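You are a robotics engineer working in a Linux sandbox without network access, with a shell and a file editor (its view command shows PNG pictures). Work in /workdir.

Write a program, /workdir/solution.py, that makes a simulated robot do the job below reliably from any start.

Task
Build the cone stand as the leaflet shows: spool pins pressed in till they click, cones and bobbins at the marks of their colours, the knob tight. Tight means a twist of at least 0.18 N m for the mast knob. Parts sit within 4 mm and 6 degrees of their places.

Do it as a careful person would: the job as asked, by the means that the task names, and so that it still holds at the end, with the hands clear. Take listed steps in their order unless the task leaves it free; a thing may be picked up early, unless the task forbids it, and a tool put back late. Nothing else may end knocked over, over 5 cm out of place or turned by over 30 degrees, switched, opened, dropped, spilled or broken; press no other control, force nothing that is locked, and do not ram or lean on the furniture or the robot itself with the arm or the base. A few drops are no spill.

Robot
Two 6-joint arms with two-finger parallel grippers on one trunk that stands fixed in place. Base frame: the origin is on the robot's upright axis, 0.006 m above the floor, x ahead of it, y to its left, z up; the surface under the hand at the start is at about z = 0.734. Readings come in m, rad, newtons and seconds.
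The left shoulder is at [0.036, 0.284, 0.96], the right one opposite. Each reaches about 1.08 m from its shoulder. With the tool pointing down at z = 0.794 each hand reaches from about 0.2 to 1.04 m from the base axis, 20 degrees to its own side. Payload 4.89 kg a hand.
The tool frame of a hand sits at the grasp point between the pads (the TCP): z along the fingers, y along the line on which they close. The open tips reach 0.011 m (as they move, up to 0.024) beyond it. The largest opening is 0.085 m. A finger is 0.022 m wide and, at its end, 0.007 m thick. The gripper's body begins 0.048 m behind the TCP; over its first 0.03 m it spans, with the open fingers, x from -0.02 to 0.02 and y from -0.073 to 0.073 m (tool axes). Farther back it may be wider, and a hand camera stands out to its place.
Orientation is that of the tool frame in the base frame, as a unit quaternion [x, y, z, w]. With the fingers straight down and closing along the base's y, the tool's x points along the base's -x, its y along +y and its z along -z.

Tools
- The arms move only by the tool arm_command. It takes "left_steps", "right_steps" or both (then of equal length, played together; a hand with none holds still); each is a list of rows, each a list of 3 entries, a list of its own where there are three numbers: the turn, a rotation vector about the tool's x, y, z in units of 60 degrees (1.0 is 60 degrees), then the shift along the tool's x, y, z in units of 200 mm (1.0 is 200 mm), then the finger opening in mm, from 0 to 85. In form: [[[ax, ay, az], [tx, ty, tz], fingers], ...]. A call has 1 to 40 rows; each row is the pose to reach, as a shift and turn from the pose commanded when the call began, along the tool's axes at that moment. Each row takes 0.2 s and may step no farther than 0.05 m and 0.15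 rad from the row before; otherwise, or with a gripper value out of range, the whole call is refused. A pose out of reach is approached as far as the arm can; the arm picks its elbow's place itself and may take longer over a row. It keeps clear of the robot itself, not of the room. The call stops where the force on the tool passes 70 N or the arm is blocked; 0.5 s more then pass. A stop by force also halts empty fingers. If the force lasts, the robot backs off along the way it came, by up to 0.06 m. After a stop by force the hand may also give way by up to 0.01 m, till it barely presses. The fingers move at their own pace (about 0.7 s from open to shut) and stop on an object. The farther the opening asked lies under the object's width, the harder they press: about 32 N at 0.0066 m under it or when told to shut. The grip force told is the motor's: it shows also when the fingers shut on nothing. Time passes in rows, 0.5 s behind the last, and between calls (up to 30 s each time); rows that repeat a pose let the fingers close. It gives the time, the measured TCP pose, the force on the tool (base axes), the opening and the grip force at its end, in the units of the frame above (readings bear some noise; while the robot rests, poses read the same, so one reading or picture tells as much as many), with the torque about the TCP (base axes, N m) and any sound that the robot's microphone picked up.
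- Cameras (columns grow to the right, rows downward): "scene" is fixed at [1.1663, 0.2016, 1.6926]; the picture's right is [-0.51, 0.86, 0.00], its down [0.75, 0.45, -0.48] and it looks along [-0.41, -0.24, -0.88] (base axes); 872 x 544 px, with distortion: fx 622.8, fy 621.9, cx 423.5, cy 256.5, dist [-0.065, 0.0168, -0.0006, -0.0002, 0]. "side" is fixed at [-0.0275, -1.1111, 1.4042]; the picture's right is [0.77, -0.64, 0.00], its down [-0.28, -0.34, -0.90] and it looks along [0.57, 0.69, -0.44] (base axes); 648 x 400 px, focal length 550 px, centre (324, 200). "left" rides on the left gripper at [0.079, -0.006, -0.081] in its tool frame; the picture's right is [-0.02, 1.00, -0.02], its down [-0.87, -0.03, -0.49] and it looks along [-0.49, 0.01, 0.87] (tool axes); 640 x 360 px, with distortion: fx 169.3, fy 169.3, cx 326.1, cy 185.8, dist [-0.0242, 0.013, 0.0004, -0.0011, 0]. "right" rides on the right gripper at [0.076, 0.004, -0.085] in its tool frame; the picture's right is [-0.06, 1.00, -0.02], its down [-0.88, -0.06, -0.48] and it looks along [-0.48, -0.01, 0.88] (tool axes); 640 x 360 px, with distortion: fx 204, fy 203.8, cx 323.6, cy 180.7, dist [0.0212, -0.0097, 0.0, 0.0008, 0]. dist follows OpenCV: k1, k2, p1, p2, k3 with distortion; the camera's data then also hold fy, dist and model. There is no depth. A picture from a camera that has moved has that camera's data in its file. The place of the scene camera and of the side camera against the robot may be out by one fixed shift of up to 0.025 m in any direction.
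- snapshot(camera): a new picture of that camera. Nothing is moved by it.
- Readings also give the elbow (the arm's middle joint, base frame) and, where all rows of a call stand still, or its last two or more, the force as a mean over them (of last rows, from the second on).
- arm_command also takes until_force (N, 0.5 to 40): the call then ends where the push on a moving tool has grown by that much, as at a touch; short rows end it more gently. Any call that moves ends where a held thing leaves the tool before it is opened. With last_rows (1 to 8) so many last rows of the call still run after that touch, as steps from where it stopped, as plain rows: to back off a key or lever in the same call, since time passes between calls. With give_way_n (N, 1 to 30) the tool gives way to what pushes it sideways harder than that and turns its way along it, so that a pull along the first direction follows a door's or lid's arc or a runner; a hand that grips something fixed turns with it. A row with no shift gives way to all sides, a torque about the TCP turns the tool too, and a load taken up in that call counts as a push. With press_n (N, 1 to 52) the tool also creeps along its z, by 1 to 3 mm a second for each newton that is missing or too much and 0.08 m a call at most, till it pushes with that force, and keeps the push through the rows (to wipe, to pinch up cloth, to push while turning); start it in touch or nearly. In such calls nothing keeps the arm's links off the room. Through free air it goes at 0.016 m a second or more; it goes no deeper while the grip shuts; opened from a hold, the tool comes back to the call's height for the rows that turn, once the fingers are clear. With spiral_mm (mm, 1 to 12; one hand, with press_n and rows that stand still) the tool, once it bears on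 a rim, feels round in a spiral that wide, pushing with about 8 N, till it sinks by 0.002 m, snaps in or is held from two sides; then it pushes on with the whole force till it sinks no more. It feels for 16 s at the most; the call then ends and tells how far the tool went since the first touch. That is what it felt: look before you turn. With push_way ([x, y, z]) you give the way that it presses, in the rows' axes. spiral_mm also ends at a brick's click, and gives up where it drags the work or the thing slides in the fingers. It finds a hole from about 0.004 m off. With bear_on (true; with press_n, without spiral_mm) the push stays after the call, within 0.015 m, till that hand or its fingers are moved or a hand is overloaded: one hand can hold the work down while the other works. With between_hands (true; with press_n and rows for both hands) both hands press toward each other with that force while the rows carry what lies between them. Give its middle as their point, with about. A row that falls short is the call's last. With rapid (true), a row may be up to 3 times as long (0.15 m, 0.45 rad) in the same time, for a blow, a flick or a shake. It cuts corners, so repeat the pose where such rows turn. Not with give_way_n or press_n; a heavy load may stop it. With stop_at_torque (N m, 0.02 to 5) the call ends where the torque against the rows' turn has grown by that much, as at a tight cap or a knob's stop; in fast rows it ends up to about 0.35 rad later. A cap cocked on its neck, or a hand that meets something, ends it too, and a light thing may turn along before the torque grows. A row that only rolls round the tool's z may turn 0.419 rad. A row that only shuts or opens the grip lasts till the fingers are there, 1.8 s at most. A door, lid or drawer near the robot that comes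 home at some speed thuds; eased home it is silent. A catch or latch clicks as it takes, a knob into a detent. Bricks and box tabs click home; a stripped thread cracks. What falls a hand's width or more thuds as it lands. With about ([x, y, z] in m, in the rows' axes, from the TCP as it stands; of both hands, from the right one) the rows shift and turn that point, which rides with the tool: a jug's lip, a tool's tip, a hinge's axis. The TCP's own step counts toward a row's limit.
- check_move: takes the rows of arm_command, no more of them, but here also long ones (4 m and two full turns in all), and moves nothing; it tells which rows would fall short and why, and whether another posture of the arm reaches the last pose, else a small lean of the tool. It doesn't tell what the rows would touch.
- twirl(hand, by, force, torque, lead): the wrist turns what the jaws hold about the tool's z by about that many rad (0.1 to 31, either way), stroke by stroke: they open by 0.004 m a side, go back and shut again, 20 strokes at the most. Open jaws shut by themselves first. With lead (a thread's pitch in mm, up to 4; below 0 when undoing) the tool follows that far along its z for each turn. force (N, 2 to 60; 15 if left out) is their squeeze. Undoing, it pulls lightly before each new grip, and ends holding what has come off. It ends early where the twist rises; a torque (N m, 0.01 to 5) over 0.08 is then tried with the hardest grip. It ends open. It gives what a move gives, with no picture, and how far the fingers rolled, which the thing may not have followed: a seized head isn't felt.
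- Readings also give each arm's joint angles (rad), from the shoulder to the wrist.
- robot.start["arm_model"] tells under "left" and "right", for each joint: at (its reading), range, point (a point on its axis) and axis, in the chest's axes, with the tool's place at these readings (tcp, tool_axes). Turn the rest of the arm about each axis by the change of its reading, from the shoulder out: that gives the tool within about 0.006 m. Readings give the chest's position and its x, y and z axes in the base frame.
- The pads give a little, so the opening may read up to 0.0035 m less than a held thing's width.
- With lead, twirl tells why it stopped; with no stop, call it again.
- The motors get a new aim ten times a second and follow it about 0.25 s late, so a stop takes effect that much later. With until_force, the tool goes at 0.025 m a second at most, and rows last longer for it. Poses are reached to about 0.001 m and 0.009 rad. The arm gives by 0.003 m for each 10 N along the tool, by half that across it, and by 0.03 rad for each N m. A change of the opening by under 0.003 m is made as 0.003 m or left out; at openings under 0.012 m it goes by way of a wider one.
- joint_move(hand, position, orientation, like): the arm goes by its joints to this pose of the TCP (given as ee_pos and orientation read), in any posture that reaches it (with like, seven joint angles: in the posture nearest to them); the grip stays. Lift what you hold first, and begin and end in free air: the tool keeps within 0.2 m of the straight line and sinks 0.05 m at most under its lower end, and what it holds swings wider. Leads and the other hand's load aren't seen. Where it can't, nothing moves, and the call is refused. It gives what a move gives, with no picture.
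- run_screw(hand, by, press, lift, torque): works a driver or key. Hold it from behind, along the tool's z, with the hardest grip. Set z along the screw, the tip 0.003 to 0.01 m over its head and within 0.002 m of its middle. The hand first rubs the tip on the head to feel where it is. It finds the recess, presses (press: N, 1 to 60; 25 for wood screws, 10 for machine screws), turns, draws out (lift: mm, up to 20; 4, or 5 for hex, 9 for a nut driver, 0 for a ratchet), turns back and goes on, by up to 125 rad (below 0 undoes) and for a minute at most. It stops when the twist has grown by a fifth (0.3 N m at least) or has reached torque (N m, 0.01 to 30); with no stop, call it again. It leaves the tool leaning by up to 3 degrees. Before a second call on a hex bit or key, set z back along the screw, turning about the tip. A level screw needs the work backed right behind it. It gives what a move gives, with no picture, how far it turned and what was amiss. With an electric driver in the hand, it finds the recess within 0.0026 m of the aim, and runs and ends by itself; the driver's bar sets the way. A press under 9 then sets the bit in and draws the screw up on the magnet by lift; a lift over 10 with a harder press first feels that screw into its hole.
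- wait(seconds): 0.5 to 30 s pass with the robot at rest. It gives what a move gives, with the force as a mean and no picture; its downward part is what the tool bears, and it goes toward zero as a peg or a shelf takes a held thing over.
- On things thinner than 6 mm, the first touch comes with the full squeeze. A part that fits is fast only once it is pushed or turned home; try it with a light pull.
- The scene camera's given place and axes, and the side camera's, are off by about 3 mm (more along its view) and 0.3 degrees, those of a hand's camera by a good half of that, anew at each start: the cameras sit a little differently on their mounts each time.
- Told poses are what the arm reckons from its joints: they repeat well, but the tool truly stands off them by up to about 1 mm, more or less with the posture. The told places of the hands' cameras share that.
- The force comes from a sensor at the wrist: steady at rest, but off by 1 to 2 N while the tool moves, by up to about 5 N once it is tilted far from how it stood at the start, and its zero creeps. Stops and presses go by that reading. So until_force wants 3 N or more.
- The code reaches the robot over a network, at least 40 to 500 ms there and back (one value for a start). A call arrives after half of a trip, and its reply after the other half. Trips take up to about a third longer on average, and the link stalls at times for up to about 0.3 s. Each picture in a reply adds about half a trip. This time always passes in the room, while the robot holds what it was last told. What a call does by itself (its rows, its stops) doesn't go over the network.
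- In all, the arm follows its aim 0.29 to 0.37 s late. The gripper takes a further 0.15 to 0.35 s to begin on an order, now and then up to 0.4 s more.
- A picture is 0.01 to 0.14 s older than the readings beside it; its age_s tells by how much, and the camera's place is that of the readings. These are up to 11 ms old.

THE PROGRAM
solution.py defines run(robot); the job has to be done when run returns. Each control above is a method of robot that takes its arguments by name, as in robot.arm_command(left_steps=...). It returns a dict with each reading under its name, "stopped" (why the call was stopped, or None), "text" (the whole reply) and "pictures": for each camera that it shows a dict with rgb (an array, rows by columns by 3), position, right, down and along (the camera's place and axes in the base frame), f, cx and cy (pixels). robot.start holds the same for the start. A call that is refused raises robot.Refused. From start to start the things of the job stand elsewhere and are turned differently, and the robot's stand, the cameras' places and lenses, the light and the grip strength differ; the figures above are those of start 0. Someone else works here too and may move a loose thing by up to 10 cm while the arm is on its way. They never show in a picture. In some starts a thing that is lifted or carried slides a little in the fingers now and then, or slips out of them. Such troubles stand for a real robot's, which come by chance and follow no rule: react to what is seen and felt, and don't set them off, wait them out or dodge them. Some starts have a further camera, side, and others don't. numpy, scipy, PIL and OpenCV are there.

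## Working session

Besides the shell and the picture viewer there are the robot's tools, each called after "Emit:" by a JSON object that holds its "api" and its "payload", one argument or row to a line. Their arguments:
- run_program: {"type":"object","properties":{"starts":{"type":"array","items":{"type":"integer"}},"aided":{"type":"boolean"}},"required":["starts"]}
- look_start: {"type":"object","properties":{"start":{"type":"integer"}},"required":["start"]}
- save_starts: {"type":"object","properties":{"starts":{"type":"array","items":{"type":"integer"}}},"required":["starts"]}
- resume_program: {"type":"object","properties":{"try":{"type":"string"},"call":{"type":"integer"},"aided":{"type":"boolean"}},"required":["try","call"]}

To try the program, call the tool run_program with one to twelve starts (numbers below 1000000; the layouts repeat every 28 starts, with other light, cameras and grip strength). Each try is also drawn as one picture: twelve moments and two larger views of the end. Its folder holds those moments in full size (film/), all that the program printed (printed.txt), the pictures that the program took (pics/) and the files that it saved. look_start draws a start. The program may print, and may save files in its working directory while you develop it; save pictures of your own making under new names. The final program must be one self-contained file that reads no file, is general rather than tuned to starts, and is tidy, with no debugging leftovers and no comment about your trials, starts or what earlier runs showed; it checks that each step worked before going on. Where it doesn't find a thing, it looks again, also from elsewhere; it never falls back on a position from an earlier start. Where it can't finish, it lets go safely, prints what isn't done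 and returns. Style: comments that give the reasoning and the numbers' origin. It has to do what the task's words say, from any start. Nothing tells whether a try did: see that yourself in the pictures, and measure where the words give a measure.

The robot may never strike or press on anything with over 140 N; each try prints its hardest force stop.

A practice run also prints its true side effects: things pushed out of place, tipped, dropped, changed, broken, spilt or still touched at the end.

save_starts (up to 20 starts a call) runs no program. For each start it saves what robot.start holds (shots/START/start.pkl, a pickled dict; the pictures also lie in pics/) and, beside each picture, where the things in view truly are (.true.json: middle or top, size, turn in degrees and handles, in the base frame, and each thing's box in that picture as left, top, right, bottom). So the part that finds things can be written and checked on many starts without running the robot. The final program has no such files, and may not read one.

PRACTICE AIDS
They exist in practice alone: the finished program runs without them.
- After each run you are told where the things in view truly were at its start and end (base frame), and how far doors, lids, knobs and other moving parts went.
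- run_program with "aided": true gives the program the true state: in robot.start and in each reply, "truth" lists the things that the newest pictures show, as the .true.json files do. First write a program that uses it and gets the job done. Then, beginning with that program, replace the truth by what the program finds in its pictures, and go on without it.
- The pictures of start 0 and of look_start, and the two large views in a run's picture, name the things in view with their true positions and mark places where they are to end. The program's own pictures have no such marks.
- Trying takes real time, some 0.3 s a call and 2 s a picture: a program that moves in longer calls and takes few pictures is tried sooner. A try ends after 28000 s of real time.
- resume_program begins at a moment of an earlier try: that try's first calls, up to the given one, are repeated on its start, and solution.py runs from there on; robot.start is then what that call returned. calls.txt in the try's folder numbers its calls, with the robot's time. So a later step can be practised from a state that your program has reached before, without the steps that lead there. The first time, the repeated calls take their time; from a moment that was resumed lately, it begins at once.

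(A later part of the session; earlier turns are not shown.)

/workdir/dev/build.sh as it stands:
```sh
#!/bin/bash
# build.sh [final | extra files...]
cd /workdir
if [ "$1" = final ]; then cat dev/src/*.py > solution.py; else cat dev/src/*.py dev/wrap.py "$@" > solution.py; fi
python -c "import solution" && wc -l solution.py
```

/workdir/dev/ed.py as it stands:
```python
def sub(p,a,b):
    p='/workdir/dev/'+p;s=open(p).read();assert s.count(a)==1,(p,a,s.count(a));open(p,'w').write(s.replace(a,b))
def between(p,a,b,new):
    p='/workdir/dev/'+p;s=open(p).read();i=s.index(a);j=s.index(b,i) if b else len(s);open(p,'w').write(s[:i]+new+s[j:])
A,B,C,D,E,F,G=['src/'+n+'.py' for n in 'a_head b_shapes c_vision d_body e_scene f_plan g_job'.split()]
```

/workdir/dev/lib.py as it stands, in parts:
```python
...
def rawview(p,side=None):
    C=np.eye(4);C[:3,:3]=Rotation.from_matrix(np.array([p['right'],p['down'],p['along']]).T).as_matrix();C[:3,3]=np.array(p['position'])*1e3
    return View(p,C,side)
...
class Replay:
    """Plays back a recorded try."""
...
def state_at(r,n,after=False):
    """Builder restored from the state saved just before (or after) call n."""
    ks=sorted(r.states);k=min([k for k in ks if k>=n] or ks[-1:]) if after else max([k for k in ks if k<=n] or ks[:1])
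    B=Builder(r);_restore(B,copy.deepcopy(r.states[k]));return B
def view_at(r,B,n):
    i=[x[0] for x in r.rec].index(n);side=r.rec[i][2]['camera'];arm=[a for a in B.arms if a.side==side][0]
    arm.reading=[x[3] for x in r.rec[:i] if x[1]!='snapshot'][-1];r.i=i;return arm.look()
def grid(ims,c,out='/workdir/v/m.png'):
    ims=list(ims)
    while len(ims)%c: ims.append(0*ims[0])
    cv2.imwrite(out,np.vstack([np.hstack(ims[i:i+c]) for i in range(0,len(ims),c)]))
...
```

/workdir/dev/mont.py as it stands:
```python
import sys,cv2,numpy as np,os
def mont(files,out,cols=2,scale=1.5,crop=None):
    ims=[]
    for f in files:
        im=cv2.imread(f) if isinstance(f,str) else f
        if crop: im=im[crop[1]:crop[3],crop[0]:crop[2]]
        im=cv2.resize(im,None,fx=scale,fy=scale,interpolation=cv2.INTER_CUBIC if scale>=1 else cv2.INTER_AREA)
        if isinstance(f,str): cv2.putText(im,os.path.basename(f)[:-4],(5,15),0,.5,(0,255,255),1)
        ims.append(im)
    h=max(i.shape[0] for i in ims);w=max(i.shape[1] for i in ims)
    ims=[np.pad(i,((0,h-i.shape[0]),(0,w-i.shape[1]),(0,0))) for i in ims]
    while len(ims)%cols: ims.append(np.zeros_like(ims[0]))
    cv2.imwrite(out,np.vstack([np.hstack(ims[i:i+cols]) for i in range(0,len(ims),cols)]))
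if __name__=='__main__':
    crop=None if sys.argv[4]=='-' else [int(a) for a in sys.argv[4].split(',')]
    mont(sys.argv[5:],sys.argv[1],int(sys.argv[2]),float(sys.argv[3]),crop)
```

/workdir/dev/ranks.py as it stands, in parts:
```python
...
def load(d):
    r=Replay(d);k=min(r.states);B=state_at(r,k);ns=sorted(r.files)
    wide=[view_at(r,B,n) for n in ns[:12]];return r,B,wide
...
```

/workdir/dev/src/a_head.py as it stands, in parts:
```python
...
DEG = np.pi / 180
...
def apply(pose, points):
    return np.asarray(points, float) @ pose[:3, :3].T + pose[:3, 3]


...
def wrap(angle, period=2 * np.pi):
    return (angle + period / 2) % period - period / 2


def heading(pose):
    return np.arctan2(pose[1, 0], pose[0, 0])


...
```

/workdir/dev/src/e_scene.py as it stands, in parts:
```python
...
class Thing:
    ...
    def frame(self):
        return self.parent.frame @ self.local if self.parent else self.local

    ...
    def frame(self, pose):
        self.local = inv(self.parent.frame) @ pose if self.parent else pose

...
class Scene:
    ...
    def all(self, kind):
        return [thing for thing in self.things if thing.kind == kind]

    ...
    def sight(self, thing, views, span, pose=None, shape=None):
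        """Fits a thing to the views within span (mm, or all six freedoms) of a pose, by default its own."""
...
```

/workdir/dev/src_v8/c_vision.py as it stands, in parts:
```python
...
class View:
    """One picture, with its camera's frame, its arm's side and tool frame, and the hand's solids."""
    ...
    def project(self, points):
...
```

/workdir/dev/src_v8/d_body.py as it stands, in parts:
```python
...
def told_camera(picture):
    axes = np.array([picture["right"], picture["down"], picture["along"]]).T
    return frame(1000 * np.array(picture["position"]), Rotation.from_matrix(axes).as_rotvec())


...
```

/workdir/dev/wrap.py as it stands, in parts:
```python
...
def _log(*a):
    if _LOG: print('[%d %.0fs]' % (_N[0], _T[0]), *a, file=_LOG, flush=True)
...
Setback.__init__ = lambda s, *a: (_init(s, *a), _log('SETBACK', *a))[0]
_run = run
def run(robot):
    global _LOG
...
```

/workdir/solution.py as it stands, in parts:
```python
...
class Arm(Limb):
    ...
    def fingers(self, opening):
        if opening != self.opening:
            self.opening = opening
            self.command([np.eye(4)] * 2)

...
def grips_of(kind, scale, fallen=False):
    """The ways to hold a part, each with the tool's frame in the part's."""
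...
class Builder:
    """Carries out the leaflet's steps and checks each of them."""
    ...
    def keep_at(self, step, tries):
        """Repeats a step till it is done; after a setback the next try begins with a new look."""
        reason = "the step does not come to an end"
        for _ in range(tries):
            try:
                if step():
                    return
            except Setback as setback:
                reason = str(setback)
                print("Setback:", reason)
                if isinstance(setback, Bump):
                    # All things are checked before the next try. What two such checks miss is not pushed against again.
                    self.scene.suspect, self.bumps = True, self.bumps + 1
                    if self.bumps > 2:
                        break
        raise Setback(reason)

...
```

```bash
cd /workdir; export OMP_NUM_THREADS=1; ls runs/023_start192 | head -20; cat > /tmp/t.py <<'EOF'
exec(open('/workdir/dev/lib.py').read())
import warnings; warnings.simplefilter('ignore')
out=[]
for d in sorted(x for p in ('016','018','019','020','023') for x in glob.glob('/workdir/runs/%s*'%p)):
    r=Replay(os.path.basename(d));B=state_at(r,9999);S=B.scene;m=re.findall(r'\[(\d+) \d+s\] TIGHT',open(d+'/log.txt').read())
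    if not m: continue
    ns=[n for n in sorted(r.files) if n<=int(m[-1])][-2:];t=S.all('bar')[0];o=[]
    for n in ns:
        s=S.sight(t,[view_at(r,B,n)],(.5,.5,.5,.05,.003,.003));o.append('%.1f'%(wrap(heading(s.frame)-heading(t.frame))/DEG)+'?'*int(s.merit<.5))
    out.append('%s s%.2f %s>%s;'%(d[-3:],S.scale,*o))
print(*out)
EOF
python /tmp/t.py; dev/lg 023_start200 | grep 'MISSED yel' | cut -c1-250; dev/lg 023_start200 | grep 'things yel' | cut -c1-250
```

```text
calls.txt
film
film.png
log.txt
pics
printed.txt
rec.pkl
solution.py
120 s1.00 0.3>-4.6; 121 s1.01 0.1>-3.5; 122 s1.00 -0.2>-1.1; 123 s1.01 0.0>-2.3; 124 s0.94 0.0>-2.2; 125 s1.07 0.1>-4.4; 126 s1.06 0.2>0.8; 127 s1.04 -0.1>-2.0; 128 s1.04 0.4>-1.3; 129 s0.97 0.3>-0.5; 158 s1.04 1.0>3.1; 159 s0.98 0.2>-3.3; 160 s1.03 0.7>-3.1; 161 s0.98 -0.1>-3.5; 162 s1.04 0.2>0.2; 163 s1.06 -0.7>-2.8; 164 s0.97 -0.7>-3.3; 165 s1.01 -0.0>-3.5; 171 s1.01 -0.1>-2.6; 166 s1.02 -0.3>-2.0; 167 s1.07 0.0>1.4; 168 s0.97 0.3>-3.7; 169 s0.96 -0.2>1.1; 170 s0.93 -0.1>-1.3; 172 s1.00 -0.0>-3.1; 173 s0.96 -0.1>-0.2; 174 s1.03 0.3>-2.6; 175 s0.93 -0.3>-4.4; 176 s1.00 0.1>0.4; 177 s1.01 0.2>-2.2; 178 s1.00 0.1>1.6; 179 s1.00 -0.1>-3.0; 180 s0.94 -0.3>-2.7; 181 s1.07 0.2>-2.0; 182 s1.06 -0.1>-0.9; 183 s1.04 -0.1>-0.2; 184 s1.04 0.1>-1.9; 185 s0.97 0.0>-2.0; 186 s1.04 0.4>-3.3; 188 s1.03 -0.1>1.3; 192 s0.97 0.3>-4.9; 193 s1.01 0.2>-2.7; 194 s1.02 -0.4>1.5; 195 s1.07 0.5>-1.5; 196 s0.97 -0.1>-1.6; 197 s0.96 0.0>-1.2; 198 s0.93 0.1>0.9; 199 s1.01 0.2>1.2; 200 s1.00 -0.3>-2.5;
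[139 386s]   refresh foo 83/51/0.5 lea 101/42/0.7 pin 51/20/0.9 pin 71/82/0.9 con 27/64/0.6 con 84/71/0.4 hol 89/100/0.4 kno 97/100/0.7 bob 100/63/0.3 bob 80/56/0.1 foot  MISSED yellow cone
[165 473s]   refresh foo 81/51/0.4 lea 102/42/0.7 pin 64/82/0.9 con 25/63/0.2 con 83/77/0.3 hol 90/100/0.4 kno 95/100/0.8 bob 94/63/0.4 bob 80/56/0.2 foot  MISSED yellow cone
[163 439s] things yellow cone [965.  73. 740.]; cpu 164
[189 526s] things yellow cone [965.  73. 740.]; cpu 220
```

```bash
cd /workdir; export OMP_NUM_THREADS=1; cat > /tmp/t.py <<'EOF'
exec(open('/workdir/dev/lib.py').read())
import warnings; warnings.simplefilter('ignore')
ims=[]
u,w=np.meshgrid(np.linspace(210,-210,380),np.linspace(297,0,270))
loc=np.dstack([w*.5,u,2+w*.866])
for d in sorted(x for p in ('020','023') for x in glob.glob('/workdir/runs/%s*'%p)):
    r=Replay(os.path.basename(d));B=state_at(r,0);S=B.scene;L=S.all('leaflet')[0];P=apply(L.frame,loc);n=L.frame[:3,:3]@(-.866,0,.5)
    best=np.zeros(u.shape);im=np.zeros((*u.shape,3),np.uint8)
    for k in sorted(r.files)[:22]:
        v=view_at(r,B,k);px=v.project(P).astype(np.float32);ok=cv2.remap(v.clear_of_hand,px,None,cv2.INTER_NEAREST)*(((P-v.eye)@v.camera[:3,2])>20)*(px[...,1]<270)
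        q=ok*((v.eye-P)@n)/norm(v.eye-P,axis=2)**3;m=q>best;best[m]=q[m]
        im[m]=cv2.remap(v.rgb[:,:,::-1].copy(),px,None,cv2.INTER_CUBIC)[m]
    im=np.clip(im*(235/np.percentile(im,80)),0,255).astype(np.uint8);cv2.putText(im,d[-3:],(2,14),0,.5,(0,0,255),2);ims.append(im)
grid(ims,5)
EOF
python /tmp/t.py
```

```text
(no output)
```

View /workdir/v/m.png

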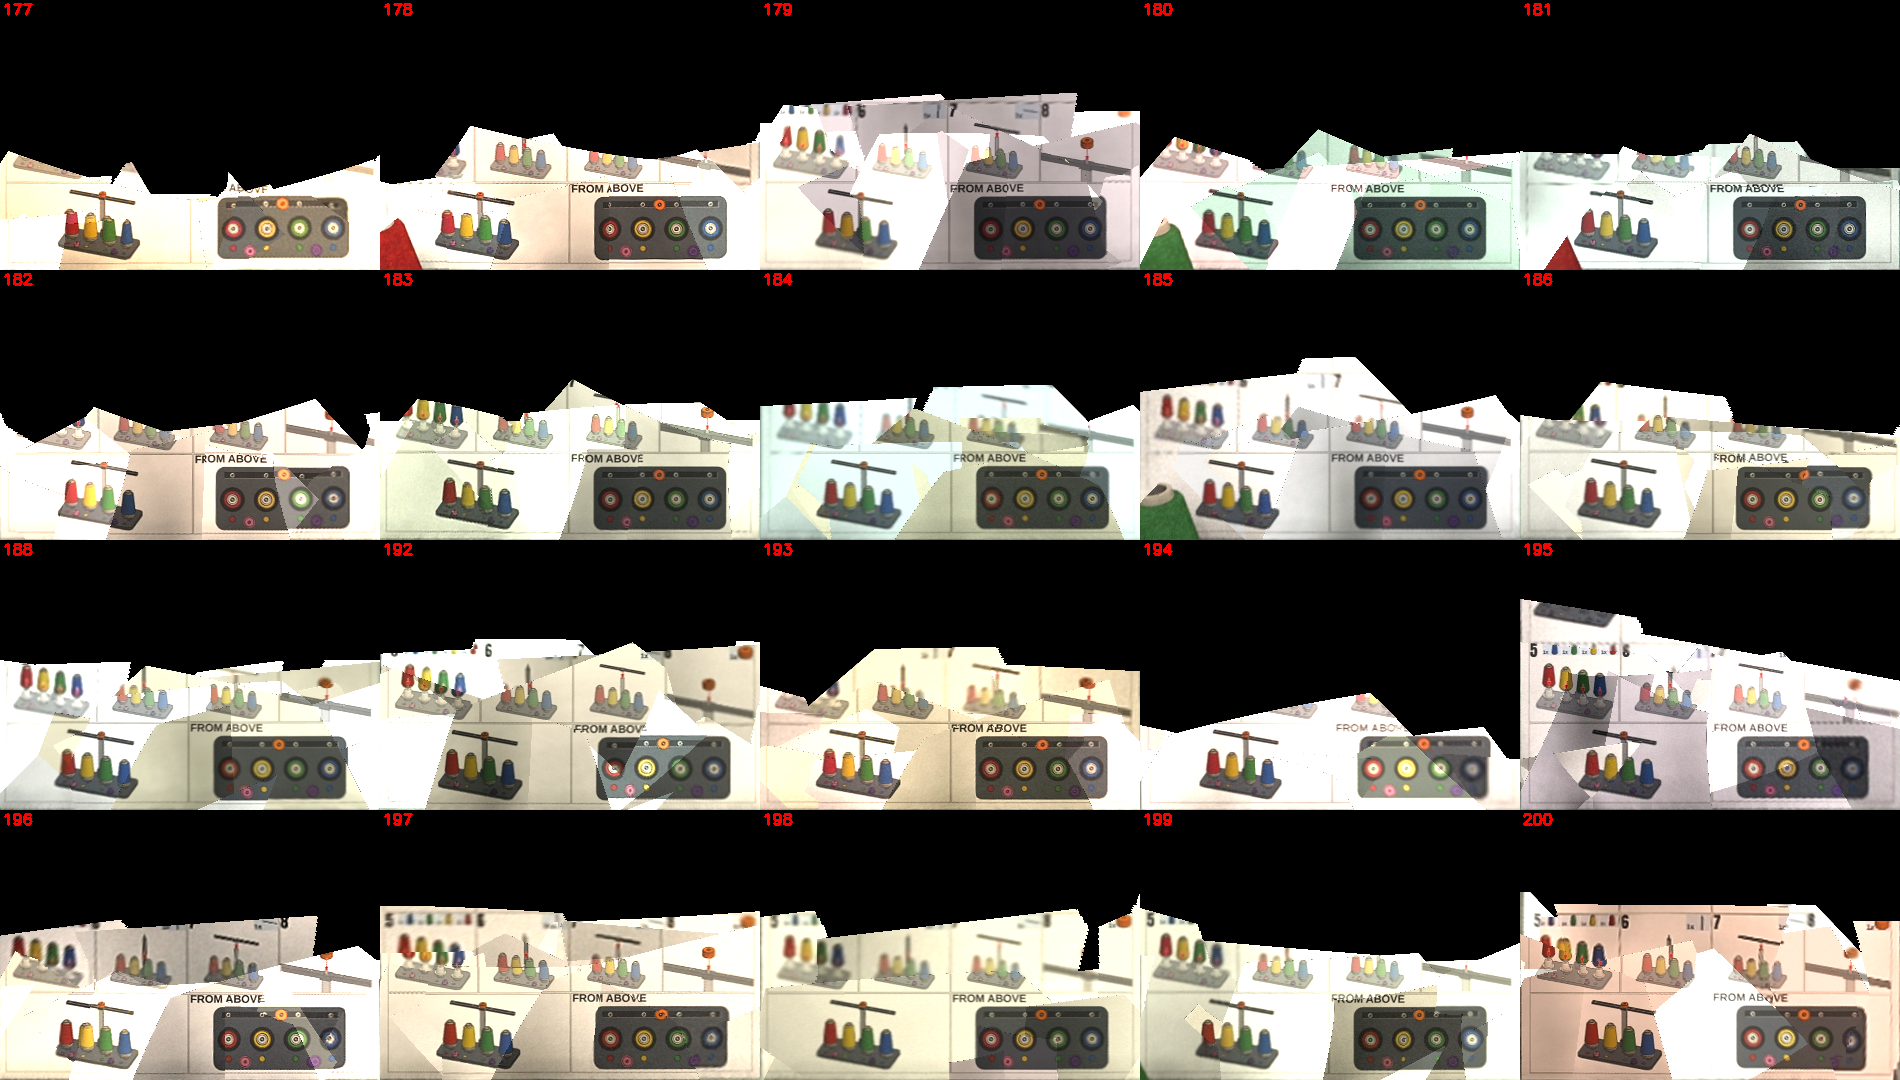

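```bash
cd /workdir; export OMP_NUM_THREADS=1; cat > /tmp/e.py <<'EOF'
exec(open('/workdir/dev/ed.py').read())
sub(G,'''                continue
            try:
                if self.scene.things:''','''                continue
            if not mover.held and mover.opening == 0 and mover.width > 3:
                # A step that broke off has left the fingers shut on something that is to stay.
                mover.fingers(min(round(mover.width) + 14, 85))
            try:
                if self.scene.things:''')
sub(G,'''        except Setback as setback:
            print("Stopped:", setback)
''','''        except Exception as trouble:
            # Whatever has ended the work, the hands still have to let go and get clear.
            print("Stopped:", repr(trouble))
''')
sub('wrap.py','''_run = run
''','''_build0 = Builder.build
def _bt(b):
    try: _build0(b)
    except Setback: raise
    except Exception: _log(traceback.format_exc()); raise
Builder.build = _bt
_run = run
''')
EOF
python /tmp/e.py; dev/build.sh final; python -m pyflakes solution.py 2>&1 | head; awk 'length>135' solution.py | wc -l; grep -n -i -E '\b(trial|tries|start [0-9]|run [0-9]|earlier run|debug|todo|truth|layout)' solution.py; python - <<'EOF'
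import re,ast
s=open('/workdir/solution.py').read();t=ast.parse(s)
names=[n.name for n in ast.walk(t) if isinstance(n,(ast.FunctionDef,ast.ClassDef))]+[x.id for n in t.body if isinstance(n,ast.Assign) for y in n.targets for x in ast.walk(y) if isinstance(x,ast.Name)]+[a.asname or a.name for n in t.body if isinstance(n,(ast.Import,ast.ImportFrom)) for a in n.names]
print('unused:',[n for n in names if len(re.findall(r'\b'+n+r'\b',s))<2])
print('attrs set once:',[a for a in {n.attr for n in ast.walk(t) if isinstance(n,ast.Attribute) and isinstance(n.ctx,ast.Store)} if len(re.findall(r'\.'+a+r'\b',s))<2])
EOF
cp -r dev/src dev/src_v9
```

```text
2281 solution.py
python3.13: No module named pyflakes
1
482:    def agreement(self, trials=None):
483:        """For each trial set of values and each point: 1 on an edge of the right direction, 0 on none."""
485:        if trials is not None:
486:            pixels = pixels + np.tensordot(trials - self.values, self.by_value, (1, 2))
529:            trials = best[dice.integers(len(best), size=250)] + dice.normal(size=(250, len(spread))) * spread * roam * width
530:            trials = np.vstack([best, trials])
531:            merit = np.hstack([trace.agreement(trials) for trace in traces]).mean(1)
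532:            best = trials[np.argsort(0.004 * ((trials / spread) ** 2).sum(1) - merit)[:6]]
2068:        """Lowers the held part into its seat by feel; where it stops short, it hops a little aside and tries again."""
2223:    def keep_at(self, step, tries):
2226:        for _ in range(tries):
unused: ['__str__']
attrs set once: []
```

```bash
cd /workdir; awk 'length>130 {print FILENAME": "FNR": "length": "$0}' dev/src/*.py
```

```text
dev/src/g_job.py: 128: 137:         holds = np.array([frame(turn=spin * UP) @ grip.frame for grip in grips_of("bar", scale) if grip.cost < 2 for spin in (0, np.pi)])
dev/src/g_job.py: 142: 133:         rated = [(min(spare(goal), 35) - size / 10, goal) for goal, size in goals if gaps(apply(goal, foot.shape.surface)).min() > 0]
```

```bash
cd /workdir; cat > /tmp/e.py <<'EOF'
exec(open('/workdir/dev/ed.py').read())
sub(G,'''@ grip.frame for grip in grips_of("bar", scale) if grip.cost < 2''','''@ grip.frame
                          for grip in grips_of("bar", scale) if grip.cost < 2''')
sub(G,'''for goal, size in goals if gaps''','''for goal, size in goals
                 if gaps''')
EOF
python /tmp/e.py; dev/build.sh final; rm -r dev/src_v9; cp -r dev/src dev/src_v9; md5sum solution.py
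```

```text
2283 solution.py
1bba3f0a8c2d452801925109a2dd826e  solution.py
```

Emit:
{"api": "run_program", "payload": {
  "starts": [201,202,203,204,205,206,207,208,209,210]
}}

```text
start 201: the program ran to its end; ended at 1138 s after 468 calls; force stops 0; side effects: none; picture: runs/024_start201/film.png
truly, at the start (base frame, m): cone stand foot middle [0.831, -0.01, 0.764], turned -108.0 degrees; cone holder middle [0.683, -0.166, 0.759], turned -79.0 degrees; thread cone middle [0.77, 0.2, 0.791], turned 150.0 degrees; cone holder middle [0.991, -0.264, 0.759], turned -22.0 degrees; thread cone middle [0.898, 0.273, 0.791], turned -81.0 degrees; cone holder middle [0.979, -0.095, 0.759], turned -114.0 degrees; thread cone middle [0.672, 0.259, 0.791], turned -79.0 degrees; cone holder middle [0.712, -0.304, 0.759], turned 128.0 degrees; thread cone middle [0.827, 0.281, 0.791], turned -72.0 degrees; wound bobbin middle [0.703, 0.002, 0.748], turned 53.0 degrees; wound bobbin middle [0.701, 0.046, 0.748], turned 16.0 degrees; guide mast middle [0.794, -0.376, 0.839], turned 38.0 degrees; thread guide bar middle [0.905, 0.436, 0.75], turned -16.0 degrees; spool pin middle [0.92, -0.277, 0.783], turned 153.0 degrees; spool pin middle [0.89, -0.301, 0.783], turned -121.0 degrees; spool pin middle [0.86, -0.324, 0.783], turned -128.0 degrees
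truly, at the end (base frame, m): cone stand foot middle [0.831, -0.01, 0.764], turned -108.0 degrees; cone holder middle [0.841, 0.027, 0.788], turned -22.0 degrees; thread cone middle [0.865, 0.097, 0.823], turned -168.0 degrees; cone holder middle [0.794, -0.116, 0.788], turned -25.0 degrees; thread cone middle [0.841, 0.026, 0.823], turned -98.0 degrees; cone holder middle [0.817, -0.045, 0.788], turned -86.0 degrees; thread cone middle [0.818, -0.045, 0.823], turned 24.0 degrees; cone holder middle [0.865, 0.098, 0.788], turned -40.0 degrees; thread cone middle [0.794, -0.115, 0.823], turned 119.0 degrees; wound bobbin middle [0.805, 0.077, 0.762], turned 51.0 degrees; wound bobbin middle [0.758, -0.064, 0.762], turned 44.0 degrees; guide mast middle [0.88, -0.026, 0.847], turned -109.0 degrees; thread guide bar middle [0.88, -0.026, 0.921], turned 71.0 degrees; spool pin middle [0.794, -0.116, 0.792], turned 158.0 degrees; spool pin middle [0.865, 0.098, 0.792], turned -88.0 degrees; spool pin middle [0.817, -0.045, 0.792], turned -109.0 degrees
The cone stand is built.

start 202: the program ran to its end; ended at 1109 s after 422 calls; force stops 0; side effects: none; picture: runs/024_start202/film.png
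truly, at the start (base frame, m): cone stand foot middle [0.82, -0.218, 0.764], turned -102.0 degrees; cone holder middle [0.666, -0.197, 0.759], turned 15.0 degrees; thread cone middle [0.874, 0.066, 0.793], turned -147.0 degrees; cone holder middle [0.768, -0.605, 0.759], turned 85.0 degrees; thread cone middle [0.672, -0.028, 0.793], turned 157.0 degrees; cone holder middle [0.866, -0.45, 0.759], turned -120.0 degrees; thread cone middle [0.668, 0.065, 0.793], turned 69.0 degrees; cone holder middle [1.03, -0.552, 0.759], turned -155.0 degrees; thread cone middle [0.764, 0.1, 0.793], turned -75.0 degrees; wound bobbin middle [0.609, -0.015, 0.747], turned 82.0 degrees; wound bobbin middle [0.599, -0.065, 0.747], turned -2.0 degrees; guide mast middle [0.947, -0.562, 0.844], turned 80.0 degrees; thread guide bar middle [0.88, 0.298, 0.747], turned 161.0 degrees; spool pin middle [0.976, -0.392, 0.785], turned -179.0 degrees; spool pin middle [0.969, -0.433, 0.785], turned 130.0 degrees; spool pin middle [0.962, -0.473, 0.785], turned 92.0 degrees
truly, at the end (base frame, m): cone stand foot middle [0.82, -0.218, 0.764], turned -102.0 degrees; cone holder middle [0.791, -0.335, 0.79], turned 33.0 degrees; thread cone middle [0.844, -0.1, 0.828], turned 81.0 degrees; cone holder middle [0.809, -0.257, 0.79], turned 133.0 degrees; thread cone middle [0.826, -0.177, 0.828], turned 176.0 degrees; cone holder middle [0.825, -0.178, 0.79], turned -75.0 degrees; thread cone middle [0.81, -0.257, 0.828], turned 72.0 degrees; cone holder middle [0.843, -0.099, 0.79], turned -166.0 degrees; thread cone middle [0.791, -0.336, 0.828], turned -101.0 degrees; wound bobbin middle [0.782, -0.127, 0.761], turned 85.0 degrees; wound bobbin middle [0.748, -0.284, 0.761], turned -14.0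 degrees; guide mast middle [0.874, -0.23, 0.853], turned 77.0 degrees; thread guide bar middle [0.874, -0.23, 0.932], turned -104.0 degrees; spool pin middle [0.825, -0.178, 0.794], turned 180.0 degrees; spool pin middle [0.792, -0.336, 0.794], turned 142.0 degrees; spool pin middle [0.843, -0.099, 0.794], turned 134.0 degrees
The cone stand is built.

start 203: the program ran to its end; ended at 1215 s after 475 calls; force stops 0; side effects: none; picture: runs/024_start203/film.png
truly, at the start (base frame, m): cone stand foot middle [0.811, 0.034, 0.752], turned -91.0 degrees; cone holder middle [0.679, 0.222, 0.748], turned -35.0 degrees; thread cone middle [0.624, 0.333, 0.778], turned 21.0 degrees; cone holder middle [0.707, -0.151, 0.748], turned 129.0 degrees; thread cone middle [0.704, 0.314, 0.778], turned -1.0 degrees; cone holder middle [0.783, -0.203, 0.748], turned -48.0 degrees; thread cone middle [0.812, 0.342, 0.778], turned -51.0 degrees; cone holder middle [0.714, -0.281, 0.748], turned 95.0 degrees; thread cone middle [0.906, 0.305, 0.778], turned -87.0 degrees; wound bobbin middle [0.58, 0.212, 0.737], turned -146.0 degrees; wound bobbin middle [0.652, 0.075, 0.737], turned 26.0 degrees; guide mast middle [0.996, -0.341, 0.824], turned 132.0 degrees; thread guide bar middle [0.81, 0.454, 0.745], turned 175.0 degrees; spool pin middle [0.892, -0.226, 0.771], turned -11.0 degrees; spool pin middle [0.917, -0.253, 0.771], turned 139.0 degrees; spool pin middle [0.942, -0.281, 0.771], turned -8.0 degrees
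truly, at the end (base frame, m): cone stand foot middle [0.811, 0.034, 0.752], turned -91.0 degrees; cone holder middle [0.809, 0.07, 0.776], turned -127.0 degrees; thread cone middle [0.811, 0.142, 0.81], turned -9.0 degrees; cone holder middle [0.811, 0.142, 0.776], turned 113.0 degrees; thread cone middle [0.809, 0.07, 0.81], turned -61.0 degrees; cone holder middle [0.808, -0.002, 0.776], turned -4.0 degrees; thread cone middle [0.807, -0.002, 0.81], turned -112.0 degrees; cone holder middle [0.806, -0.076, 0.776], turned 140.0 degrees; thread cone middle [0.806, -0.075, 0.81], turned -148.0 degrees; wound bobbin middle [0.763, 0.108, 0.75], turned -163.0 degrees; wound bobbin middle [0.758, -0.038, 0.75], turned 10.0 degrees; guide mast middle [0.861, 0.032, 0.833], turned 87.0 degrees; thread guide bar middle [0.861, 0.032, 0.904], turned -94.0 degrees; spool pin middle [0.812, 0.143, 0.779], turned 66.0 degrees; spool pin middle [0.808, -0.003, 0.779], turned -39.0 degrees; spool pin middle [0.806, -0.075, 0.779], turned 53.0 degrees
Setback: the red cone is not where it was
Setback: the cradle is not where it was
Setback: the cradle is not where it was
The cone stand is built.

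start 204: the program ran to its end; ended at 1128 s after 484 calls; force stops 0; side effects: none; picture: runs/024_start204/film.png
truly, at the start (base frame, m): cone stand foot middle [0.876, -0.181, 0.756], turned -100.0 degrees; cone holder middle [0.666, -0.275, 0.751], turned 128.0 degrees; thread cone middle [0.704, 0.147, 0.784], turned 60.0 degrees; cone holder middle [0.706, -0.432, 0.751], turned -80.0 degrees; thread cone middle [0.96, 0.049, 0.784], turned -103.0 degrees; cone holder middle [1.018, -0.162, 0.751], turned 173.0 degrees; thread cone middle [0.823, 0.147, 0.784], turned 70.0 degrees; cone holder middle [0.952, -0.399, 0.751], turned -72.0 degrees; thread cone middle [0.835, 0.03, 0.784], turned -96.0 degrees; wound bobbin middle [0.68, -0.011, 0.74], turned -72.0 degrees; wound bobbin middle [0.783, -0.116, 0.74], turned -30.0 degrees; guide mast middle [0.805, -0.591, 0.834], turned 83.0 degrees; thread guide bar middle [0.767, -0.021, 0.74], turned 85.0 degrees; spool pin middle [0.825, -0.425, 0.777], turned -165.0 degrees; spool pin middle [0.82, -0.465, 0.777], turned 5.0 degrees; spool pin middle [0.815, -0.504, 0.777], turned -76.0 degrees
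truly, at the end (base frame, m): cone stand foot middle [0.876, -0.181, 0.756], turned -100.0 degrees; cone holder middle [0.895, -0.065, 0.782], turned 163.0 degrees; thread cone middle [0.894, -0.065, 0.818], turned 51.0 degrees; cone holder middle [0.853, -0.297, 0.782], turned -23.0 degrees; thread cone middle [0.881, -0.142, 0.818], turned -41.0 degrees; cone holder middle [0.881, -0.143, 0.782], turned -122.0 degrees; thread cone middle [0.867, -0.219, 0.818], turned 135.0 degrees; cone holder middle [0.867, -0.22, 0.782], turned -35.0 degrees; thread cone middle [0.853, -0.296, 0.818], turned -61.0 degrees; wound bobbin middle [0.837, -0.095, 0.754], turned -82.0 degrees; wound bobbin middle [0.808, -0.248, 0.754], turned -26.0 degrees; guide mast middle [0.929, -0.191, 0.843], turned 78.0 degrees; thread guide bar middle [0.929, -0.191, 0.92], turned -99.0 degrees; spool pin middle [0.895, -0.065, 0.786], turned -49.0 degrees; spool pin middle [0.852, -0.297, 0.786], turned -73.0 degrees; spool pin middle [0.881, -0.142, 0.786], turned 26.0 degrees
Setback: the holder slipped out of the fingers
The cone stand is built.

start 205: the program ran to its end; ended at 1154 s after 462 calls; force stops 0; side effects: none; picture: runs/024_start205/film.png
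truly, at the start (base frame, m): cone stand foot middle [0.84, -0.053, 0.766], turned -100.0 degrees; cone holder middle [0.811, -0.327, 0.762], turned 94.0 degrees; thread cone middle [0.821, 0.199, 0.795], turned 79.0 degrees; cone holder middle [0.742, -0.427, 0.762], turned -100.0 degrees; thread cone middle [1.018, 0.196, 0.795], turned 163.0 degrees; cone holder middle [0.703, -0.538, 0.762], turned 119.0 degrees; thread cone middle [0.917, 0.176, 0.795], turned -106.0 degrees; cone holder middle [0.668, -0.219, 0.762], turned -145.0 degrees; thread cone middle [0.638, 0.135, 0.795], turned 73.0 degrees; wound bobbin middle [0.602, 0.088, 0.75], turned 168.0 degrees; wound bobbin middle [0.686, 0.026, 0.75], turned 12.0 degrees; guide mast middle [0.93, -0.5, 0.845], turned 97.0 degrees; thread guide bar middle [0.846, 0.362, 0.75], turned -20.0 degrees; spool pin middle [0.91, -0.333, 0.787], turned 108.0 degrees; spool pin middle [0.915, -0.373, 0.787], turned -61.0 degrees; spool pin middle [0.92, -0.413, 0.787], turned 86.0 degrees
truly, at the end (base frame, m): cone stand foot middle [0.84, -0.053, 0.766], turned -100.0 degrees; cone holder middle [0.845, -0.014, 0.792], turned 130.0 degrees; thread cone middle [0.858, 0.064, 0.829], turned 69.0 degrees; cone holder middle [0.816, -0.17, 0.792], turned -49.0 degrees; thread cone middle [0.845, -0.013, 0.829], turned 78.0 degrees; cone holder middle [0.831, -0.091, 0.792], turned 170.0 degrees; thread cone middle [0.831, -0.091, 0.829], turned -176.0 degrees; cone holder middle [0.858, 0.064, 0.792], turned -169.0 degrees; thread cone middle [0.816, -0.17, 0.829], turned 93.0 degrees; wound bobbin middle [0.8, 0.034, 0.764], turned -97.0 degrees; wound bobbin middle [0.771, -0.121, 0.764], turned 3.0 degrees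; guide mast middle [0.893, -0.063, 0.854], turned 78.0 degrees; thread guide bar middle [0.893, -0.063, 0.931], turned -104.0 degrees; spool pin middle [0.844, -0.014, 0.796], turned -149.0 degrees; spool pin middle [0.83, -0.092, 0.796], turned 42.0 degrees; spool pin middle [0.858, 0.063, 0.796], turned 174.0 degrees
The cone stand is built.

start 206: the program ran to its end; ended at 1148 s after 431 calls; force stops 0; side effects: none; picture: runs/024_start206/film.png
truly, at the start (base frame, m): cone stand foot middle [0.817, -0.071, 0.763], turned -103.0 degrees; cone holder middle [0.682, -0.279, 0.759], turned -134.0 degrees; thread cone middle [0.958, 0.123, 0.791], turned 138.0 degrees; cone holder middle [0.633, -0.385, 0.759], turned 133.0 degrees; thread cone middle [0.636, 0.243, 0.791], turned -31.0 degrees; cone holder middle [0.921, -0.223, 0.759], turned -12.0 degrees; thread cone middle [0.834, 0.177, 0.791], turned -121.0 degrees; cone holder middle [0.795, -0.337, 0.759], turned 16.0 degrees; thread cone middle [0.737, 0.245, 0.791], turned -34.0 degrees; wound bobbin middle [0.572, 0.011, 0.747], turned 35.0 degrees; wound bobbin middle [0.667, 0.076, 0.747], turned 15.0 degrees; guide mast middle [0.866, -0.465, 0.841], turned 58.0 degrees; thread guide bar middle [0.907, 0.324, 0.754], turned 172.0 degrees; spool pin middle [0.955, -0.324, 0.783], turned 55.0 degrees; spool pin middle [0.933, -0.358, 0.783], turned -65.0 degrees; spool pin middle [0.912, -0.392, 0.783], turned -162.0 degrees
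truly, at the end (base frame, m): cone stand foot middle [0.817, -0.071, 0.763], turned -103.0 degrees; cone holder middle [0.841, 0.044, 0.789], turned -103.0 degrees; thread cone middle [0.841, 0.044, 0.825], turned 140.0 degrees; cone holder middle [0.823, -0.033, 0.789], turned 180.0 degrees; thread cone middle [0.823, -0.033, 0.825], turned -28.0 degrees; cone holder middle [0.806, -0.108, 0.789], turned 20.0 degrees; thread cone middle [0.805, -0.108, 0.825], turned -9.0 degrees; cone holder middle [0.788, -0.184, 0.789], turned 48.0 degrees; thread cone middle [0.788, -0.184, 0.825], turned 133.0 degrees; wound bobbin middle [0.783, 0.018, 0.761], turned 21.0 degrees; wound bobbin middle [0.747, -0.134, 0.761], turned 2.0 degrees; guide mast middle [0.869, -0.083, 0.85], turned 75.0 degrees; thread guide bar middle [0.869, -0.083, 0.926], turned 74.0 degrees; spool pin middle [0.842, 0.044, 0.792], turned 74.0 degrees; spool pin middle [0.788, -0.184, 0.792], turned -31.0 degrees; spool pin middle [0.806, -0.108, 0.793], turned -24.0 degrees
The cone stand is built.

start 207: the program ran to its end; ended at 1308 s after 470 calls; force stops 0; side effects: none; picture: runs/024_start207/film.png
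truly, at the start (base frame, m): cone stand foot middle [0.848, -0.207, 0.76], turned -83.0 degrees; cone holder middle [0.686, -0.38, 0.756], turned 76.0 degrees; thread cone middle [0.895, 0.043, 0.789], turned -3.0 degrees; cone holder middle [0.725, -0.543, 0.756], turned 35.0 degrees; thread cone middle [0.617, -0.048, 0.789], turned -97.0 degrees; cone holder middle [1.002, -0.507, 0.756], turned 155.0 degrees; thread cone middle [0.659, 0.126, 0.789], turned -137.0 degrees; cone holder middle [0.713, -0.683, 0.756], turned 168.0 degrees; thread cone middle [0.779, 0.143, 0.789], turned -82.0 degrees; wound bobbin middle [0.596, -0.397, 0.744], turned 64.0 degrees; wound bobbin middle [0.794, -0.007, 0.744], turned -28.0 degrees; guide mast middle [0.881, -0.582, 0.839], turned 97.0 degrees; thread guide bar middle [0.98, 0.221, 0.744], turned 136.0 degrees; spool pin middle [0.854, -0.408, 0.781], turned 152.0 degrees; spool pin middle [0.864, -0.447, 0.781], turned -141.0 degrees; spool pin middle [0.875, -0.486, 0.781], turned -159.0 degrees
truly, at the end (base frame, m): cone stand foot middle [0.848, -0.207, 0.76], turned -83.0 degrees; cone holder middle [0.831, -0.09, 0.786], turned 144.0 degrees; thread cone middle [0.831, -0.09, 0.823], turned -11.0 degrees; cone holder middle [0.85, -0.246, 0.786], turned 13.0 degrees; thread cone middle [0.841, -0.168, 0.823], turned -59.0 degrees; cone holder middle [0.861, -0.324, 0.786], turned -63.0 degrees; thread cone middle [0.85, -0.246, 0.823], turned 140.0 degrees; cone holder middle [0.841, -0.168, 0.786], turned -109.0 degrees; thread cone middle [0.86, -0.324, 0.823], turned -164.0 degrees; wound bobbin middle [0.784, -0.136, 0.758], turned 87.0 degrees; wound bobbin middle [0.804, -0.292, 0.758], turned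 -49.0 degrees; guide mast middle [0.902, -0.2, 0.848], turned 96.0 degrees; thread guide bar middle [0.902, -0.2, 0.925], turned -86.0 degrees; spool pin middle [0.831, -0.09, 0.79], turned 52.0 degrees; spool pin middle [0.86, -0.324, 0.79], turned 106.0 degrees; spool pin middle [0.851, -0.246, 0.79], turned -78.0 degrees
Setback: the green cone slipped out of the fingers
The cone stand is built.

start 208: the program ran to its end; ended at 1196 s after 485 calls; force stops 0; side effects: none; picture: runs/024_start208/film.png
truly, at the start (base frame, m): cone stand foot middle [0.825, -0.247, 0.769], turned -103.0 degrees; cone holder middle [0.63, -0.332, 0.765], turned 170.0 degrees; thread cone middle [0.82, 0.089, 0.796], turned -113.0 degrees; cone holder middle [0.931, -0.668, 0.765], turned 153.0 degrees; thread cone middle [0.688, -0.124, 0.796], turned -2.0 degrees; cone holder middle [0.952, -0.449, 0.765], turned 101.0 degrees; thread cone middle [0.97, -0.036, 0.796], turned -1.0 degrees; cone holder middle [0.676, -0.665, 0.765], turned -86.0 degrees; thread cone middle [0.68, 0.041, 0.796], turned -124.0 degrees; wound bobbin middle [0.628, -0.081, 0.754], turned -67.0 degrees; wound bobbin middle [0.67, -0.302, 0.754], turned 59.0 degrees; guide mast middle [0.721, -0.553, 0.843], turned 48.0 degrees; thread guide bar middle [0.776, 0.215, 0.766], turned 4.0 degrees; spool pin middle [0.844, -0.448, 0.789], turned -31.0 degrees; spool pin middle [0.818, -0.475, 0.789], turned 1.0 degrees; spool pin middle [0.792, -0.502, 0.789], turned 120.0 degrees
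truly, at the end (base frame, m): cone stand foot middle [0.825, -0.247, 0.769], turned -103.0 degrees; cone holder middle [0.814, -0.282, 0.794], turned -157.0 degrees; thread cone middle [0.847, -0.138, 0.828], turned -96.0 degrees; cone holder middle [0.847, -0.139, 0.794], turned -130.0 degrees; thread cone middle [0.831, -0.21, 0.828], turned 30.0 degrees; cone holder middle [0.831, -0.21, 0.794], turned 149.0 degrees; thread cone middle [0.814, -0.282, 0.828], turned -163.0 degrees; cone holder middle [0.797, -0.354, 0.794], turned -24.0 degrees; thread cone middle [0.797, -0.353, 0.828], turned -152.0 degrees; wound bobbin middle [0.791, -0.164, 0.768], turned -50.0 degrees; wound bobbin middle [0.758, -0.307, 0.768], turned 32.0 degrees; guide mast middle [0.874, -0.258, 0.852], turned 76.0 degrees; thread guide bar middle [0.874, -0.258, 0.924], turned 75.0 degrees; spool pin middle [0.798, -0.354, 0.797], turned -61.0 degrees; spool pin middle [0.847, -0.138, 0.797], turned -28.0 degrees; spool pin middle [0.83, -0.21, 0.797], turned 121.0 degrees
Setback: the bar slipped out of the fingers
The cone stand is built.

start 209: the program ran to its end; ended at 1187 s after 476 calls; force stops 0; side effects: none; picture: runs/024_start209/film.png
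truly, at the start (base frame, m): cone stand foot middle [0.815, -0.145, 0.755], turned -89.0 degrees; cone holder middle [0.708, -0.334, 0.75], turned 12.0 degrees; thread cone middle [0.912, 0.09, 0.785], turned -164.0 degrees; cone holder middle [0.983, -0.601, 0.75], turned 35.0 degrees; thread cone middle [0.668, 0.068, 0.785], turned -91.0 degrees; cone holder middle [0.623, -0.426, 0.75], turned 149.0 degrees; thread cone middle [0.752, 0.151, 0.785], turned -85.0 degrees; cone holder middle [0.898, -0.496, 0.75], turned 54.0 degrees; thread cone middle [0.805, 0.074, 0.785], turned 106.0 degrees; wound bobbin middle [0.683, -0.082, 0.738], turned 56.0 degrees; wound bobbin middle [0.618, -0.19, 0.738], turned 154.0 degrees; guide mast middle [0.818, -0.575, 0.839], turned 106.0 degrees; thread guide bar middle [0.934, 0.291, 0.747], turned -149.0 degrees; spool pin middle [0.769, -0.403, 0.777], turned -161.0 degrees; spool pin middle [0.781, -0.444, 0.777], turned 29.0 degrees; spool pin middle [0.793, -0.485, 0.777], turned 91.0 degrees
truly, at the end (base frame, m): cone stand foot middle [0.815, -0.145, 0.755], turned -89.0 degrees; cone holder middle [0.812, -0.187, 0.782], turned 58.0 degrees; thread cone middle [0.81, -0.02, 0.822], turned 167.0 degrees; cone holder middle [0.81, -0.02, 0.782], turned 128.0 degrees; thread cone middle [0.812, -0.104, 0.822], turned -60.0 degrees; cone holder middle [0.814, -0.271, 0.782], turned -165.0 degrees; thread cone middle [0.812, -0.187, 0.822], turned -84.0 degrees; cone holder middle [0.812, -0.104, 0.782], turned -109.0 degrees; thread cone middle [0.813, -0.271, 0.822], turned 123.0 degrees; wound bobbin middle [0.755, -0.062, 0.753], turned 55.0 degrees; wound bobbin middle [0.757, -0.229, 0.753], turned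 141.0 degrees; guide mast middle [0.872, -0.145, 0.848], turned 89.0 degrees; thread guide bar middle [0.873, -0.145, 0.93], turned 89.0 degrees; spool pin middle [0.812, -0.104, 0.787], turned -133.0 degrees; spool pin middle [0.811, -0.02, 0.787], turned 120.0 degrees; spool pin middle [0.812, -0.187, 0.787], turned 166.0 degrees
Setback: the holder is not where it was
Setback: the holder is not where it was
The cone stand is built.

start 210: the program ran to its end; ended at 1244 s after 488 calls; force stops 0; side effects: none; picture: runs/024_start210/film.png
truly, at the start (base frame, m): cone stand foot middle [0.869, -0.184, 0.758], turned -104.0 degrees; cone holder middle [0.612, -0.559, 0.753], turned -178.0 degrees; thread cone middle [0.755, -0.077, 0.787], turned -122.0 degrees; cone holder middle [0.739, -0.614, 0.753], turned -146.0 degrees; thread cone middle [0.998, 0.061, 0.787], turned 175.0 degrees; cone holder middle [0.705, -0.482, 0.753], turned 169.0 degrees; thread cone middle [0.861, 0.13, 0.787], turned 108.0 degrees; cone holder middle [0.591, -0.281, 0.753], turned -135.0 degrees; thread cone middle [0.758, 0.146, 0.787], turned -70.0 degrees; wound bobbin middle [0.64, -0.169, 0.741], turned 108.0 degrees; wound bobbin middle [0.645, -0.259, 0.741], turned 117.0 degrees; guide mast middle [0.857, -0.569, 0.84], turned 69.0 degrees; thread guide bar middle [0.753, 0.351, 0.744], turned -55.0 degrees; spool pin middle [0.922, -0.404, 0.78], turned -169.0 degrees; spool pin middle [0.907, -0.444, 0.78], turned -173.0 degrees; spool pin middle [0.891, -0.483, 0.78], turned 125.0 degrees
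truly, at the end (base frame, m): cone stand foot middle [0.869, -0.184, 0.758], turned -104.0 degrees; cone holder middle [0.856, -0.223, 0.785], turned -115.0 degrees; thread cone middle [0.897, -0.065, 0.823], turned 104.0 degrees; cone holder middle [0.835, -0.303, 0.785], turned -85.0 degrees; thread cone middle [0.877, -0.143, 0.823], turned -169.0 degrees; cone holder middle [0.877, -0.143, 0.785], turned -146.0 degrees; thread cone middle [0.855, -0.223, 0.823], turned 109.0 degrees; cone holder middle [0.897, -0.064, 0.785], turned -105.0 degrees; thread cone middle [0.836, -0.303, 0.823], turned -69.0 degrees; wound bobbin middle [0.834, -0.09, 0.756], turned 110.0 degrees; wound bobbin middle [0.793, -0.25, 0.756], turned 105.0 degrees; guide mast middle [0.924, -0.198, 0.85], turned 74.0 degrees; thread guide bar middle [0.924, -0.198, 0.93], turned -105.0 degrees; spool pin middle [0.897, -0.063, 0.789], turned -57.0 degrees; spool pin middle [0.877, -0.143, 0.789], turned -46.0 degrees; spool pin middle [0.856, -0.223, 0.789], turned -138.0 degrees
The cone stand is built.
```

```bash
cd /workdir; export OMP_NUM_THREADS=1; ls runs/024_start201/pics | tail -4; ls runs/024_start201/film; tail -3 runs/024_start201/calls.txt | cut -c1-300; cat > dev/endpics.py <<'EOF'
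exec(open('/workdir/dev/lib.py').read())
import json
run=sys.argv[1];ims=[]
for a in sys.argv[2:]:
    s,x,y,z=a.split(',');P=np.array([float(x),float(y),float(z)])
    fs=sorted(glob.glob(f'/workdir/runs/{run}_start{s}/pics/*.png'),key=lambda f:int(os.path.basename(f).split('_')[0]))[-12:];V=[]
    for f in fs:
        p=json.load(open(f[:-4]+'.json'));p=p.get('camera',p) if 'position' not in p else p;p['rgb']=cv2.imread(f)[:,:,::-1];V.append(View(p,told_camera(p)))
    v=min(V,key=lambda v:norm((v.eye-P+(120,0,0))[:2]*(1.5,1)));u=v.project(P+(20,0,50)).astype(int)
    im=cv2.warpAffine(v.rgb[:,:,::-1].copy(),np.array([[-1.7,0,230+1.7*u[0]],[0,-1.7,165+1.7*u[1]]]),(460,290),flags=cv2.INTER_CUBIC)
    im=(255*(im/255)**.7).astype(np.uint8);cv2.putText(im,s,(4,282),0,.6,(0,0,255),2);ims.append(im)
grid(ims,4)
EOF
python dev/endpics.py 024 201,831,-10,764 202,820,-218,764 203,811,34,752 204,876,-181,756 205,840,-53,766 206,817,-71,763 207,848,-207,760 208,825,-247,769 209,815,-145,755 210,869,-184,758
```

```text
513_right.json
513_right.png
515_right.json
515_right.png
00_0s.png
01_24s.png
02_89s.png
03_115s.png
04_187s.png
05_271s.png
06_347s.png
07_489s.png
08_607s.png
09_753s.png
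10_1040s.png
11_1138s.png
466 1131.6 s snapshot
467 1136.4 s arm_command
468 1138.0 s arm_command
```

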